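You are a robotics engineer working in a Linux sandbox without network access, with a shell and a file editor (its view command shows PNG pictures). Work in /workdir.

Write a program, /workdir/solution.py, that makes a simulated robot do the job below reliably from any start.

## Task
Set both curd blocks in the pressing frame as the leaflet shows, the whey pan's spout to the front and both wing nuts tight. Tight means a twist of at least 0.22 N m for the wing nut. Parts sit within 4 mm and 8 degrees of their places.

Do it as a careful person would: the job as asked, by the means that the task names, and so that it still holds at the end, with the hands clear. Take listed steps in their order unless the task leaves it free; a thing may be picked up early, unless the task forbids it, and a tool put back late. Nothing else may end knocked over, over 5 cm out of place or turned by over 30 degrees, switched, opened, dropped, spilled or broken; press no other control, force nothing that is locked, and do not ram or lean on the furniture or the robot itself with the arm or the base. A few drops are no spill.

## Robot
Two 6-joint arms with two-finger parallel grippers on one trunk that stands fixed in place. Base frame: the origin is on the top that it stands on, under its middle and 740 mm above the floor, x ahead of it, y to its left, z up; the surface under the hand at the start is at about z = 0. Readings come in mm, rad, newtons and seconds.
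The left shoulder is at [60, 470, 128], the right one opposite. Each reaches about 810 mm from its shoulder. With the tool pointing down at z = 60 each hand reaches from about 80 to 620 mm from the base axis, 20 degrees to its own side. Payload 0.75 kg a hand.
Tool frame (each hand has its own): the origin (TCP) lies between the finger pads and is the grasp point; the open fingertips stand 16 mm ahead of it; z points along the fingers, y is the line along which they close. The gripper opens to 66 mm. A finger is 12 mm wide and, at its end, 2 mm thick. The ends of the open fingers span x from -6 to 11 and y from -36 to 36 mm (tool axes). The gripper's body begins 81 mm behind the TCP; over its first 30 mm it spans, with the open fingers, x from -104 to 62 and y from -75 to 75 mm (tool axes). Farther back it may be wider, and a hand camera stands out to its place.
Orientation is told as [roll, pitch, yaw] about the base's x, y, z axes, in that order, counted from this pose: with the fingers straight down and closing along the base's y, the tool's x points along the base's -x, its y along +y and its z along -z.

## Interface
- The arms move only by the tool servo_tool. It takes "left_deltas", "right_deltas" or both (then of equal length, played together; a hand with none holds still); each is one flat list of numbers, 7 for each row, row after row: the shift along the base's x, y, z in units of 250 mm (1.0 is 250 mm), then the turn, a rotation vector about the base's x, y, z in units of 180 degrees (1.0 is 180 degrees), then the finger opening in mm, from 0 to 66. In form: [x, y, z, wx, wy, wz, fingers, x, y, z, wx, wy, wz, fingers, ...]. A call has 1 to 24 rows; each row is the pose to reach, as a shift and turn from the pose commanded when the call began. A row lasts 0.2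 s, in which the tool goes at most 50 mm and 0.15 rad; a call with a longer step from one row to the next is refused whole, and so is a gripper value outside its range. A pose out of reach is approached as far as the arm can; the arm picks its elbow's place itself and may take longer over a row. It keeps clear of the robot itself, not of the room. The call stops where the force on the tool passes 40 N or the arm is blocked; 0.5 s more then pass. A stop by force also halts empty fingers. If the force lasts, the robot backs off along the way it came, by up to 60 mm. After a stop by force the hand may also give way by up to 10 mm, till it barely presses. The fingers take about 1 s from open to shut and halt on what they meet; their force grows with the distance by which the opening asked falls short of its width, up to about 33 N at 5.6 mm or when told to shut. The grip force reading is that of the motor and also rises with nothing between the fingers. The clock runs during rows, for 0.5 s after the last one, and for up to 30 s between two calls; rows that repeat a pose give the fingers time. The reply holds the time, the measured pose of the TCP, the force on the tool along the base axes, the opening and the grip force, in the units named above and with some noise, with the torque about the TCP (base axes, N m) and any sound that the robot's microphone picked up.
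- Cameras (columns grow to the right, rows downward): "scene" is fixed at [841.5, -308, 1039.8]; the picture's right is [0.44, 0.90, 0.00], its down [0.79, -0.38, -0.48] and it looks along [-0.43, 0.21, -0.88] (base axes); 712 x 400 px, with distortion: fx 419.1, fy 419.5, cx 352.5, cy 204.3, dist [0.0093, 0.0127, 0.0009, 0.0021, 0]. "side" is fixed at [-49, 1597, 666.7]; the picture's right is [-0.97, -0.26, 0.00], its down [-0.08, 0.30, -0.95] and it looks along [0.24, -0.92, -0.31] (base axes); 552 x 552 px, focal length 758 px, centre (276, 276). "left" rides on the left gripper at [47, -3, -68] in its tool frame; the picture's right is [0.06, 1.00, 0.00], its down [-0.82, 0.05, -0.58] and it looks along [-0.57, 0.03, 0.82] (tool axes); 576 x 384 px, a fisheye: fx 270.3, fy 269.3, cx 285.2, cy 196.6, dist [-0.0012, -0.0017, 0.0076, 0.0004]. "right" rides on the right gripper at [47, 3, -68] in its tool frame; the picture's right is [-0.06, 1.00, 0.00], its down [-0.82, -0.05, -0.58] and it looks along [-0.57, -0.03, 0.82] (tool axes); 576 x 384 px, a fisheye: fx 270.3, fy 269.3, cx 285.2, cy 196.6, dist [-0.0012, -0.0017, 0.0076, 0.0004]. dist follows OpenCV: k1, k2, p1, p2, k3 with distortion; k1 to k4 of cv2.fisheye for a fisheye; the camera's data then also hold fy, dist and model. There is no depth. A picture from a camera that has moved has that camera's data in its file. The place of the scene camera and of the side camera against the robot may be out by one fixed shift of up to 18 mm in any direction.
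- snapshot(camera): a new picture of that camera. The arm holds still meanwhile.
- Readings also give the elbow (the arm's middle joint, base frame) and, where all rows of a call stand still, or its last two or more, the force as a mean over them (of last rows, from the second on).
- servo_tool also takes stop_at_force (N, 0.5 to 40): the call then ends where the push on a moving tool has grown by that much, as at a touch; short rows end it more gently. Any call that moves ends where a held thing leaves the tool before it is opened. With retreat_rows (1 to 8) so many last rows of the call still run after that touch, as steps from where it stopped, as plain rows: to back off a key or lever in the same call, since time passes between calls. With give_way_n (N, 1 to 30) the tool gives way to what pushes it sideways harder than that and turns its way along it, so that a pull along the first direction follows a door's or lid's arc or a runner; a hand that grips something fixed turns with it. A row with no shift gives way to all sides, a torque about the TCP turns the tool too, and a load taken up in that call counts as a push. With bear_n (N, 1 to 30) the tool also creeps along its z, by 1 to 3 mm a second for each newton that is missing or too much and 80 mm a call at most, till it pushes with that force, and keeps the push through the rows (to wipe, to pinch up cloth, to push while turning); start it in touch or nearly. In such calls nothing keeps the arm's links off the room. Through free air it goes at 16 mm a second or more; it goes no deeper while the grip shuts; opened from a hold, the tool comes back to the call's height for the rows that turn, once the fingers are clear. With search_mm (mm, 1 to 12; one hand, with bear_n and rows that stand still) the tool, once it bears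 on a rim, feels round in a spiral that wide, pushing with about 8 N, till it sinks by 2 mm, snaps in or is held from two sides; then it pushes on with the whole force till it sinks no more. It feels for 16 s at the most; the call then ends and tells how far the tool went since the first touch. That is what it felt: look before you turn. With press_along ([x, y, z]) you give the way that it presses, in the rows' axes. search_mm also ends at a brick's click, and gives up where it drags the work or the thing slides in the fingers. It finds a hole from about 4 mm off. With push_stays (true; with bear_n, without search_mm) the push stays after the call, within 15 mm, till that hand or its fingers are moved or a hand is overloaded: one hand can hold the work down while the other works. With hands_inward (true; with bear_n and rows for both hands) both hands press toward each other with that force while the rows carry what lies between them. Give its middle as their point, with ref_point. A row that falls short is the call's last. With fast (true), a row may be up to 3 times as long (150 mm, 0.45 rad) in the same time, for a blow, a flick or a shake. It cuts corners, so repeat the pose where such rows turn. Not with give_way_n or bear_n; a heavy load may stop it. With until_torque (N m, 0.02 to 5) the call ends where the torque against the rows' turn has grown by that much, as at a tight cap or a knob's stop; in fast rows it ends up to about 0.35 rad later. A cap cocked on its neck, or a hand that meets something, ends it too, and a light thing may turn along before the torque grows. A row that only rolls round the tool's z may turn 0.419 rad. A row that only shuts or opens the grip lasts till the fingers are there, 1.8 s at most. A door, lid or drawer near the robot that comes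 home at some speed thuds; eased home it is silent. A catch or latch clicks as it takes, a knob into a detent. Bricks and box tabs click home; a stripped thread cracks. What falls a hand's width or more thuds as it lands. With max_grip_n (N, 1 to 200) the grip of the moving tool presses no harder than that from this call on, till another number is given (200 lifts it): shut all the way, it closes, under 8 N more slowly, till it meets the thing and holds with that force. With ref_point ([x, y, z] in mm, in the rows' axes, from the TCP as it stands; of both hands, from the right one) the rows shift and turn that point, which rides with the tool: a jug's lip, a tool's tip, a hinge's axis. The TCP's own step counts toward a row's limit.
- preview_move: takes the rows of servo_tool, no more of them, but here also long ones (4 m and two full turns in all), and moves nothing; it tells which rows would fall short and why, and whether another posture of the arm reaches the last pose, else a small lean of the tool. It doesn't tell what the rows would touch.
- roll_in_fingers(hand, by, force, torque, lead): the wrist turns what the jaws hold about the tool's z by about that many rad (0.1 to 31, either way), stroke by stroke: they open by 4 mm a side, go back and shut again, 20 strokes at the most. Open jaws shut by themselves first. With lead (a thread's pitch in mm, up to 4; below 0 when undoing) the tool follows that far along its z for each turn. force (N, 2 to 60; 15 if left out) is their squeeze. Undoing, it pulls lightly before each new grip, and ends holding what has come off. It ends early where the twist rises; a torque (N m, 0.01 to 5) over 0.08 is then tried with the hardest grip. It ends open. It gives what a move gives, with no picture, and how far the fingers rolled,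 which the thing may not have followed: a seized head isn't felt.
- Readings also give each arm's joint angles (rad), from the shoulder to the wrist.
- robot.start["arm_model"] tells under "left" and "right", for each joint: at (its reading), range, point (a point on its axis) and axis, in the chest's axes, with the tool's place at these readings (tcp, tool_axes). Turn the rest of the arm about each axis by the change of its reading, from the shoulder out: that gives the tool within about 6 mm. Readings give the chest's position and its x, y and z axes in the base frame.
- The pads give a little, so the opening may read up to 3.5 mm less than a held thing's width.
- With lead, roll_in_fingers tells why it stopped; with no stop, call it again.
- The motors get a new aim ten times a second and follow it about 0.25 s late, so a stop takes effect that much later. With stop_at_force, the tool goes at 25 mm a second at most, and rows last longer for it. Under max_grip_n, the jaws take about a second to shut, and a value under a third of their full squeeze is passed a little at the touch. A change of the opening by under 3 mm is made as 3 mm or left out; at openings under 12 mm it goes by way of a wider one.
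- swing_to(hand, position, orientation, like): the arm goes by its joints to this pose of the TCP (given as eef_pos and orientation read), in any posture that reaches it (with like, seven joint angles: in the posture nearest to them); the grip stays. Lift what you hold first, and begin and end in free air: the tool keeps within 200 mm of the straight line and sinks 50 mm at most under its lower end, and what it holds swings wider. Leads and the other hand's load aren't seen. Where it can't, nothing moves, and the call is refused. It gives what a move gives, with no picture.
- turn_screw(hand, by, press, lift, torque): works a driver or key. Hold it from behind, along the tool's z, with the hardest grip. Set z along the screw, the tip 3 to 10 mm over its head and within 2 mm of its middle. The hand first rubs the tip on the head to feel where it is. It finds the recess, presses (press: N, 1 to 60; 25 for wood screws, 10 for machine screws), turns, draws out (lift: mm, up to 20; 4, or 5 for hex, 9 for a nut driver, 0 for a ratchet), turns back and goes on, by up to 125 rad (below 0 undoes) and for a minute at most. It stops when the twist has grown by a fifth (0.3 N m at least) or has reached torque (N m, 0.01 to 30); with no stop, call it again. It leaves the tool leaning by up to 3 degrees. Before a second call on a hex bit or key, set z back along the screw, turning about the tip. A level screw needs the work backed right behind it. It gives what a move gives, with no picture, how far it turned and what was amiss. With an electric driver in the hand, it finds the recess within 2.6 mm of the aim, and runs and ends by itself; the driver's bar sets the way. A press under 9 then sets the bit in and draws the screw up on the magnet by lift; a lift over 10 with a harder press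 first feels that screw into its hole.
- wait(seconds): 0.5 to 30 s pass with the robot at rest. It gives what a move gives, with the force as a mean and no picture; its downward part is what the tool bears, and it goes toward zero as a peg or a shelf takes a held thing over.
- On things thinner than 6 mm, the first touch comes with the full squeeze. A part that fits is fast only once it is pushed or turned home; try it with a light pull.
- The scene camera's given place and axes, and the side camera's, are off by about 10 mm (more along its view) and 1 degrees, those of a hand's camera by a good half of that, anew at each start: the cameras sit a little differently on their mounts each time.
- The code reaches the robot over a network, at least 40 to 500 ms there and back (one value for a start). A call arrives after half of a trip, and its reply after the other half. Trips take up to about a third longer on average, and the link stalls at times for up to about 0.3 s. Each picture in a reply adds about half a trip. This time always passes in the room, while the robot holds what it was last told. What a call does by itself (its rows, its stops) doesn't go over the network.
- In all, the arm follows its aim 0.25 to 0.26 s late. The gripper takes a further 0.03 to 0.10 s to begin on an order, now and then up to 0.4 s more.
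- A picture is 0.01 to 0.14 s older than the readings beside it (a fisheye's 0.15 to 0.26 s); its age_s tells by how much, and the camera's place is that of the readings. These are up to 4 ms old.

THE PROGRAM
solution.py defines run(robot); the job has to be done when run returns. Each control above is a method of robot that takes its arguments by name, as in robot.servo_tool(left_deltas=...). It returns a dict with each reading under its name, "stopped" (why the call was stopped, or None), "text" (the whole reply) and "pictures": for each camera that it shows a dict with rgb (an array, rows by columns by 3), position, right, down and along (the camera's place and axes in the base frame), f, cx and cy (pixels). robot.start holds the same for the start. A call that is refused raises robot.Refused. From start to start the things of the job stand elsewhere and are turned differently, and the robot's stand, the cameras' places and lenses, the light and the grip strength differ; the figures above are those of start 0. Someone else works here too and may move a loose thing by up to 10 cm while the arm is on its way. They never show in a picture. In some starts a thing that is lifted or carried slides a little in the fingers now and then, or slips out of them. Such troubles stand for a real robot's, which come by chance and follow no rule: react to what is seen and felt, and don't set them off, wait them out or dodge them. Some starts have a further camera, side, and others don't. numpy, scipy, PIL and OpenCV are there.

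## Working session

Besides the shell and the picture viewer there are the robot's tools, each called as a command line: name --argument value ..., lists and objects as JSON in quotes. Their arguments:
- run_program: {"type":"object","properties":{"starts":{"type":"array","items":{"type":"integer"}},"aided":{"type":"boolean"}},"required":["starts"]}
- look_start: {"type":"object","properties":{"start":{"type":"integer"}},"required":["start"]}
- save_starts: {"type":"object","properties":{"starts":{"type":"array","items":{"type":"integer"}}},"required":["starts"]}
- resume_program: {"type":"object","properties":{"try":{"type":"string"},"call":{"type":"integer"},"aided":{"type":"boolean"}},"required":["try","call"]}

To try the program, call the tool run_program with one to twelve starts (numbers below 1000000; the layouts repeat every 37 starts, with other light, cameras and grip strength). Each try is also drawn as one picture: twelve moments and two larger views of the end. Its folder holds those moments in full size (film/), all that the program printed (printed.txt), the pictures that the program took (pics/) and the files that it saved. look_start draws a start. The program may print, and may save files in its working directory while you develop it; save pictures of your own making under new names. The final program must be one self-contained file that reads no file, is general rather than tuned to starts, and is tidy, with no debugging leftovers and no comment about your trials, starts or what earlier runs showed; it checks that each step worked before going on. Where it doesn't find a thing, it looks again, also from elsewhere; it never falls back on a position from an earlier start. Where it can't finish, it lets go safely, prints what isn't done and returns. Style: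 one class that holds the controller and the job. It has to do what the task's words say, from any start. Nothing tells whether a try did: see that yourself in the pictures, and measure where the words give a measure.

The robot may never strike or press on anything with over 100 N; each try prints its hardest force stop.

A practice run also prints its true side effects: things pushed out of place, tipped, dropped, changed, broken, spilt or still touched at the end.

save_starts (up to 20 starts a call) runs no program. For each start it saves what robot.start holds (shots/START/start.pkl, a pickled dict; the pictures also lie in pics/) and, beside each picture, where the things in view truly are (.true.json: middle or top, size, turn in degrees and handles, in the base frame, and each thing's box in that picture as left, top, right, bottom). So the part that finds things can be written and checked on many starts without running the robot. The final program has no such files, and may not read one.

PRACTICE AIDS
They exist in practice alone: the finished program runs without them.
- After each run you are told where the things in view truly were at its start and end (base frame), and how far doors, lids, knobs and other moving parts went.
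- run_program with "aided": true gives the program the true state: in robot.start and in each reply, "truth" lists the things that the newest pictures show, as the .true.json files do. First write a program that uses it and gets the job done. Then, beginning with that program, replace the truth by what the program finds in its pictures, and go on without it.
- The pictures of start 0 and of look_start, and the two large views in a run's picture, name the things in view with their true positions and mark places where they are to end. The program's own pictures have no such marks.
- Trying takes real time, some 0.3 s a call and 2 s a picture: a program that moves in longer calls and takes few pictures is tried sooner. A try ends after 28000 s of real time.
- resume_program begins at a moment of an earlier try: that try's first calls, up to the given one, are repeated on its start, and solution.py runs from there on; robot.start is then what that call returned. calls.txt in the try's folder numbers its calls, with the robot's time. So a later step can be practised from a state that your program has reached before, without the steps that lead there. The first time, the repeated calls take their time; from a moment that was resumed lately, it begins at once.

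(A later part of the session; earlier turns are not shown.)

View /workdir/tmp/s144.png

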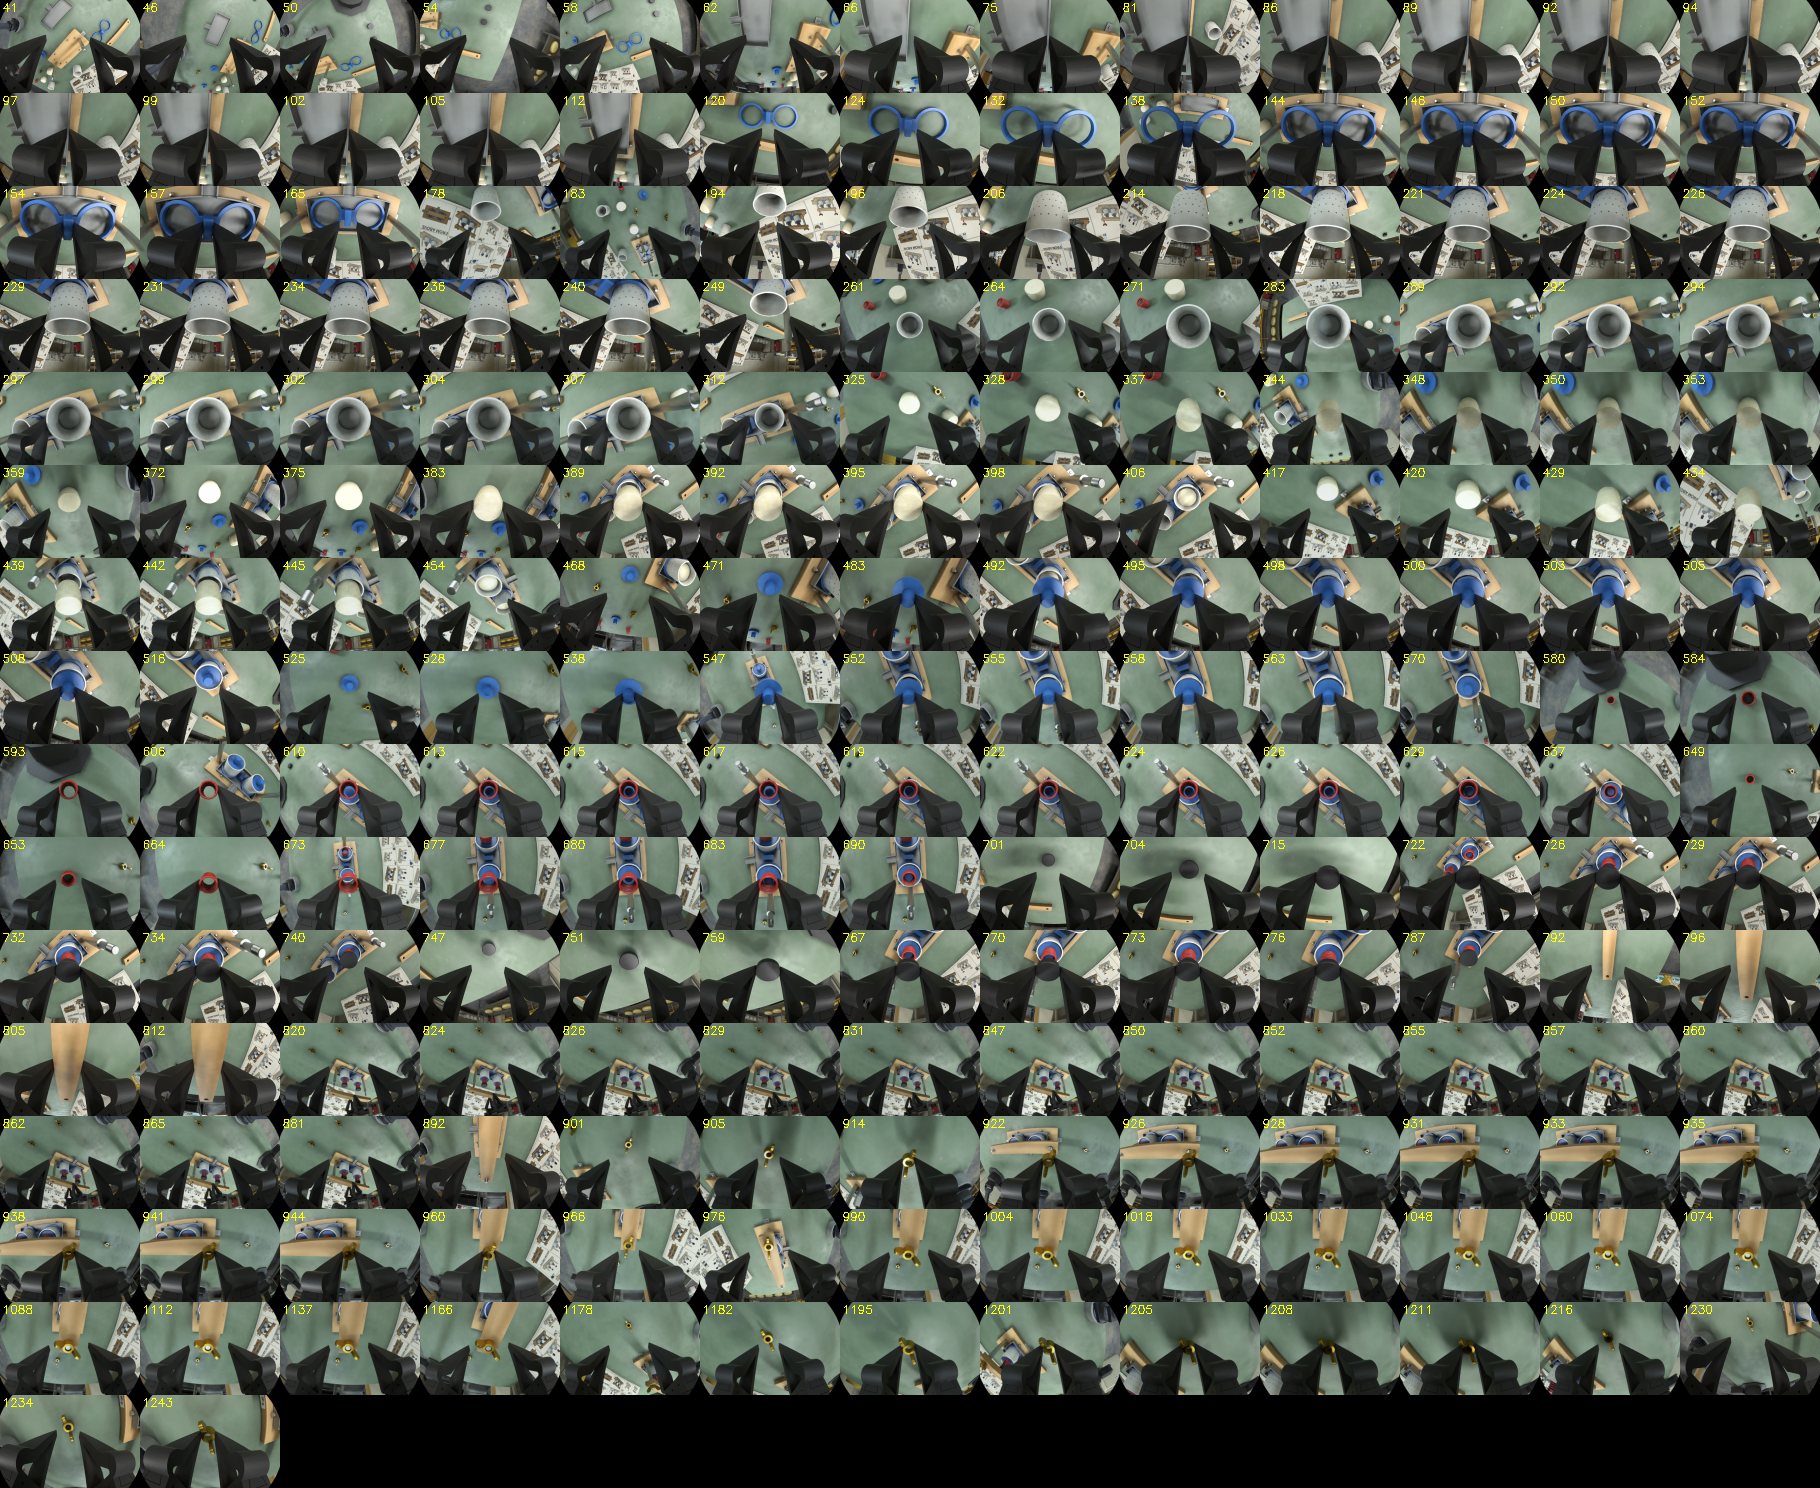

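View /workdir/tmp/s145.png

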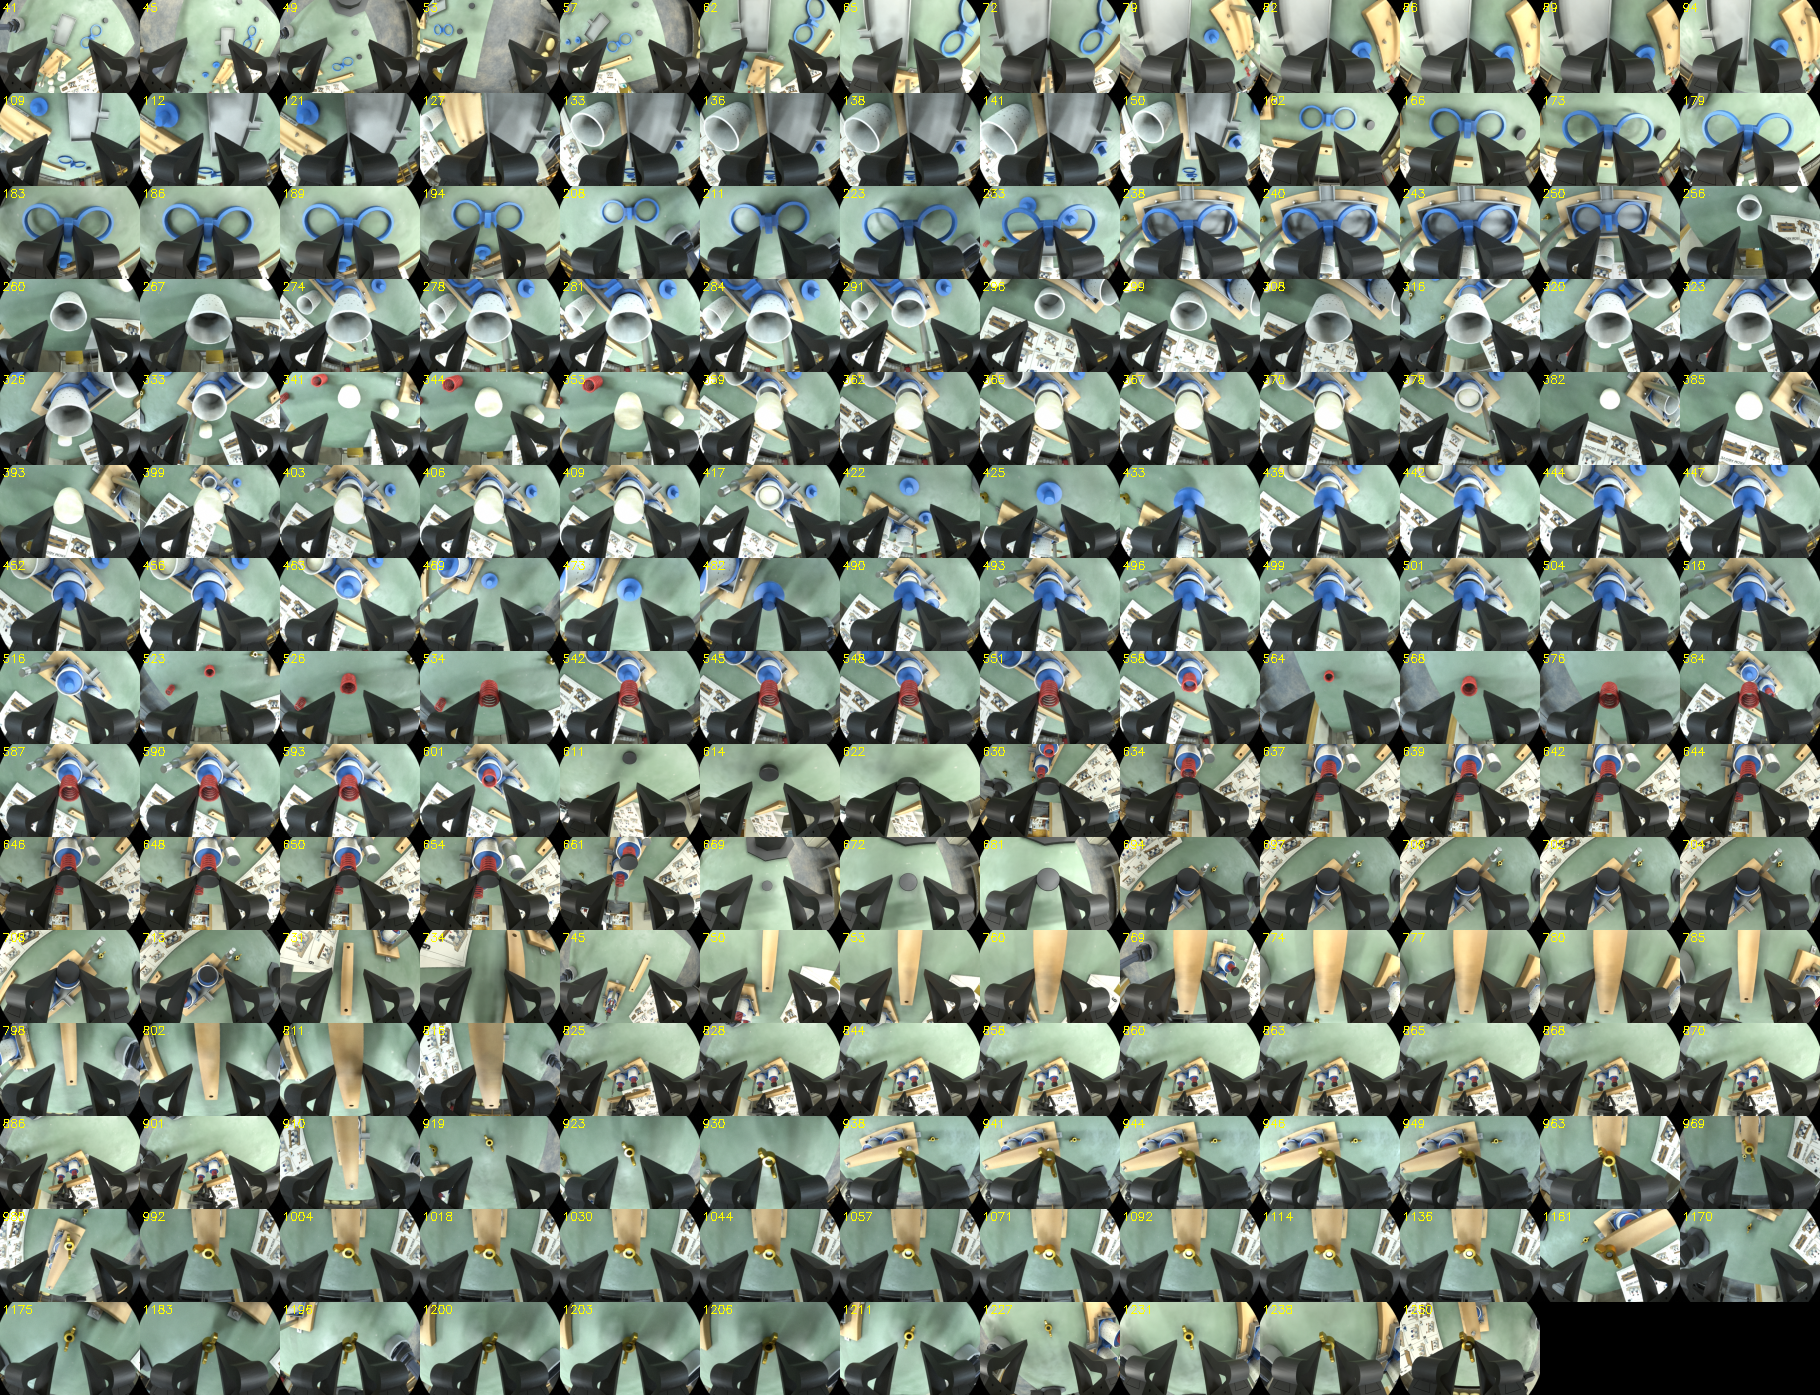

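View /workdir/tmp/s149.png

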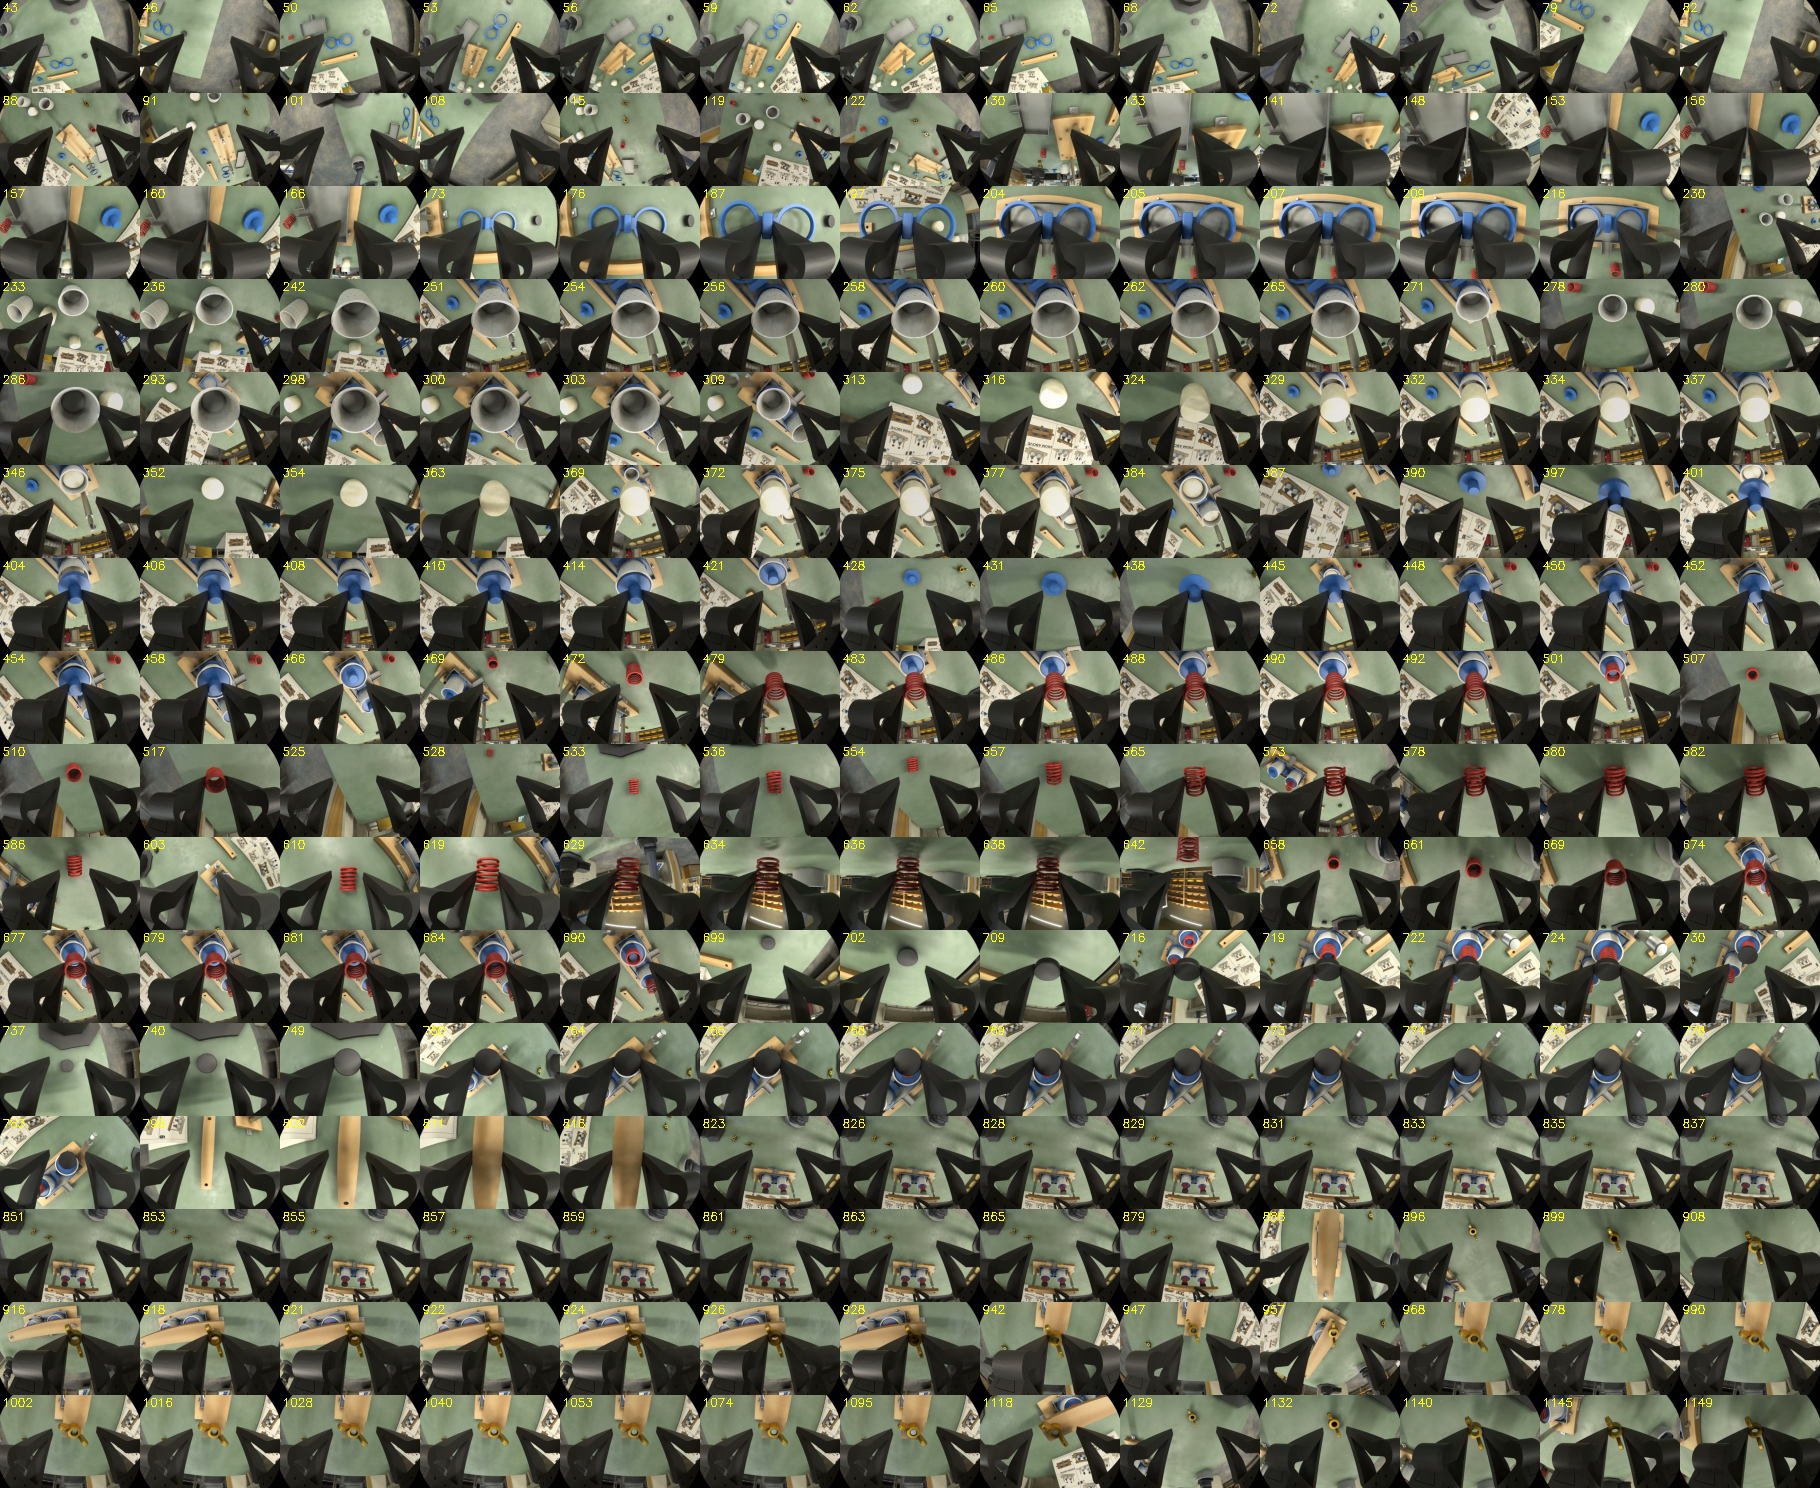

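```bash
cd /workdir && cmp solution.py runs/058_start153/solution.py && echo same && python - <<'EOF'
import ast,re,collections
src=open('solution.py').read(); tree=ast.parse(src)
words=collections.Counter(re.findall(r'[A-Za-z_]\w*',src))
defs=[n.name for n in ast.walk(tree) if isinstance(n,(ast.FunctionDef,ast.ClassDef))]
tops=[t.id for n in tree.body if isinstance(n,ast.Assign) for tt in n.targets for t in ast.walk(tt) if isinstance(t,ast.Name)]
imps=[(a.asname or a.name).split('.')[0] for n in tree.body if isinstance(n,(ast.Import,ast.ImportFrom)) for a in n.names]
print('unused:',[w for w in defs+tops+imps if words[w]<2])
print('classes:',[n.name for n in tree.body if isinstance(n,ast.ClassDef)])
print('imports:',imps); print('prints:',src.count('print('))
EOF
sed -n 1,20p solution.py
```

```text
same
unused: ['__init__']
classes: ['Slipped', 'Stuck', 'CurdPress']
imports: ['contextlib', 'functools', 'itertools', 'Record', 'cv2', 'np', 'ConvexHull', 'Rotation']
prints: 1
"""Sets two curd blocks in the cheese pressing frame, as its leaflet shows.

The hand cameras match the outlines of the parts against solid models. One Kalman filter
holds the poses of all parts together with the errors of the arms and of the camera mounts.
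Each part is taken with a grip planned against those models, lined up over its seat by sight,
lowered, let go and checked. Lengths are in mm, angles in rad.
"""
import contextlib
import functools
import itertools
from types import SimpleNamespace as Record

import cv2
import numpy as np
from scipy.spatial import ConvexHull
from scipy.spatial.transform import Rotation

# ---------------------------------------------------------------- rigid motions

X_AXIS, Y_AXIS, Z_AXIS = np.eye(3)
```

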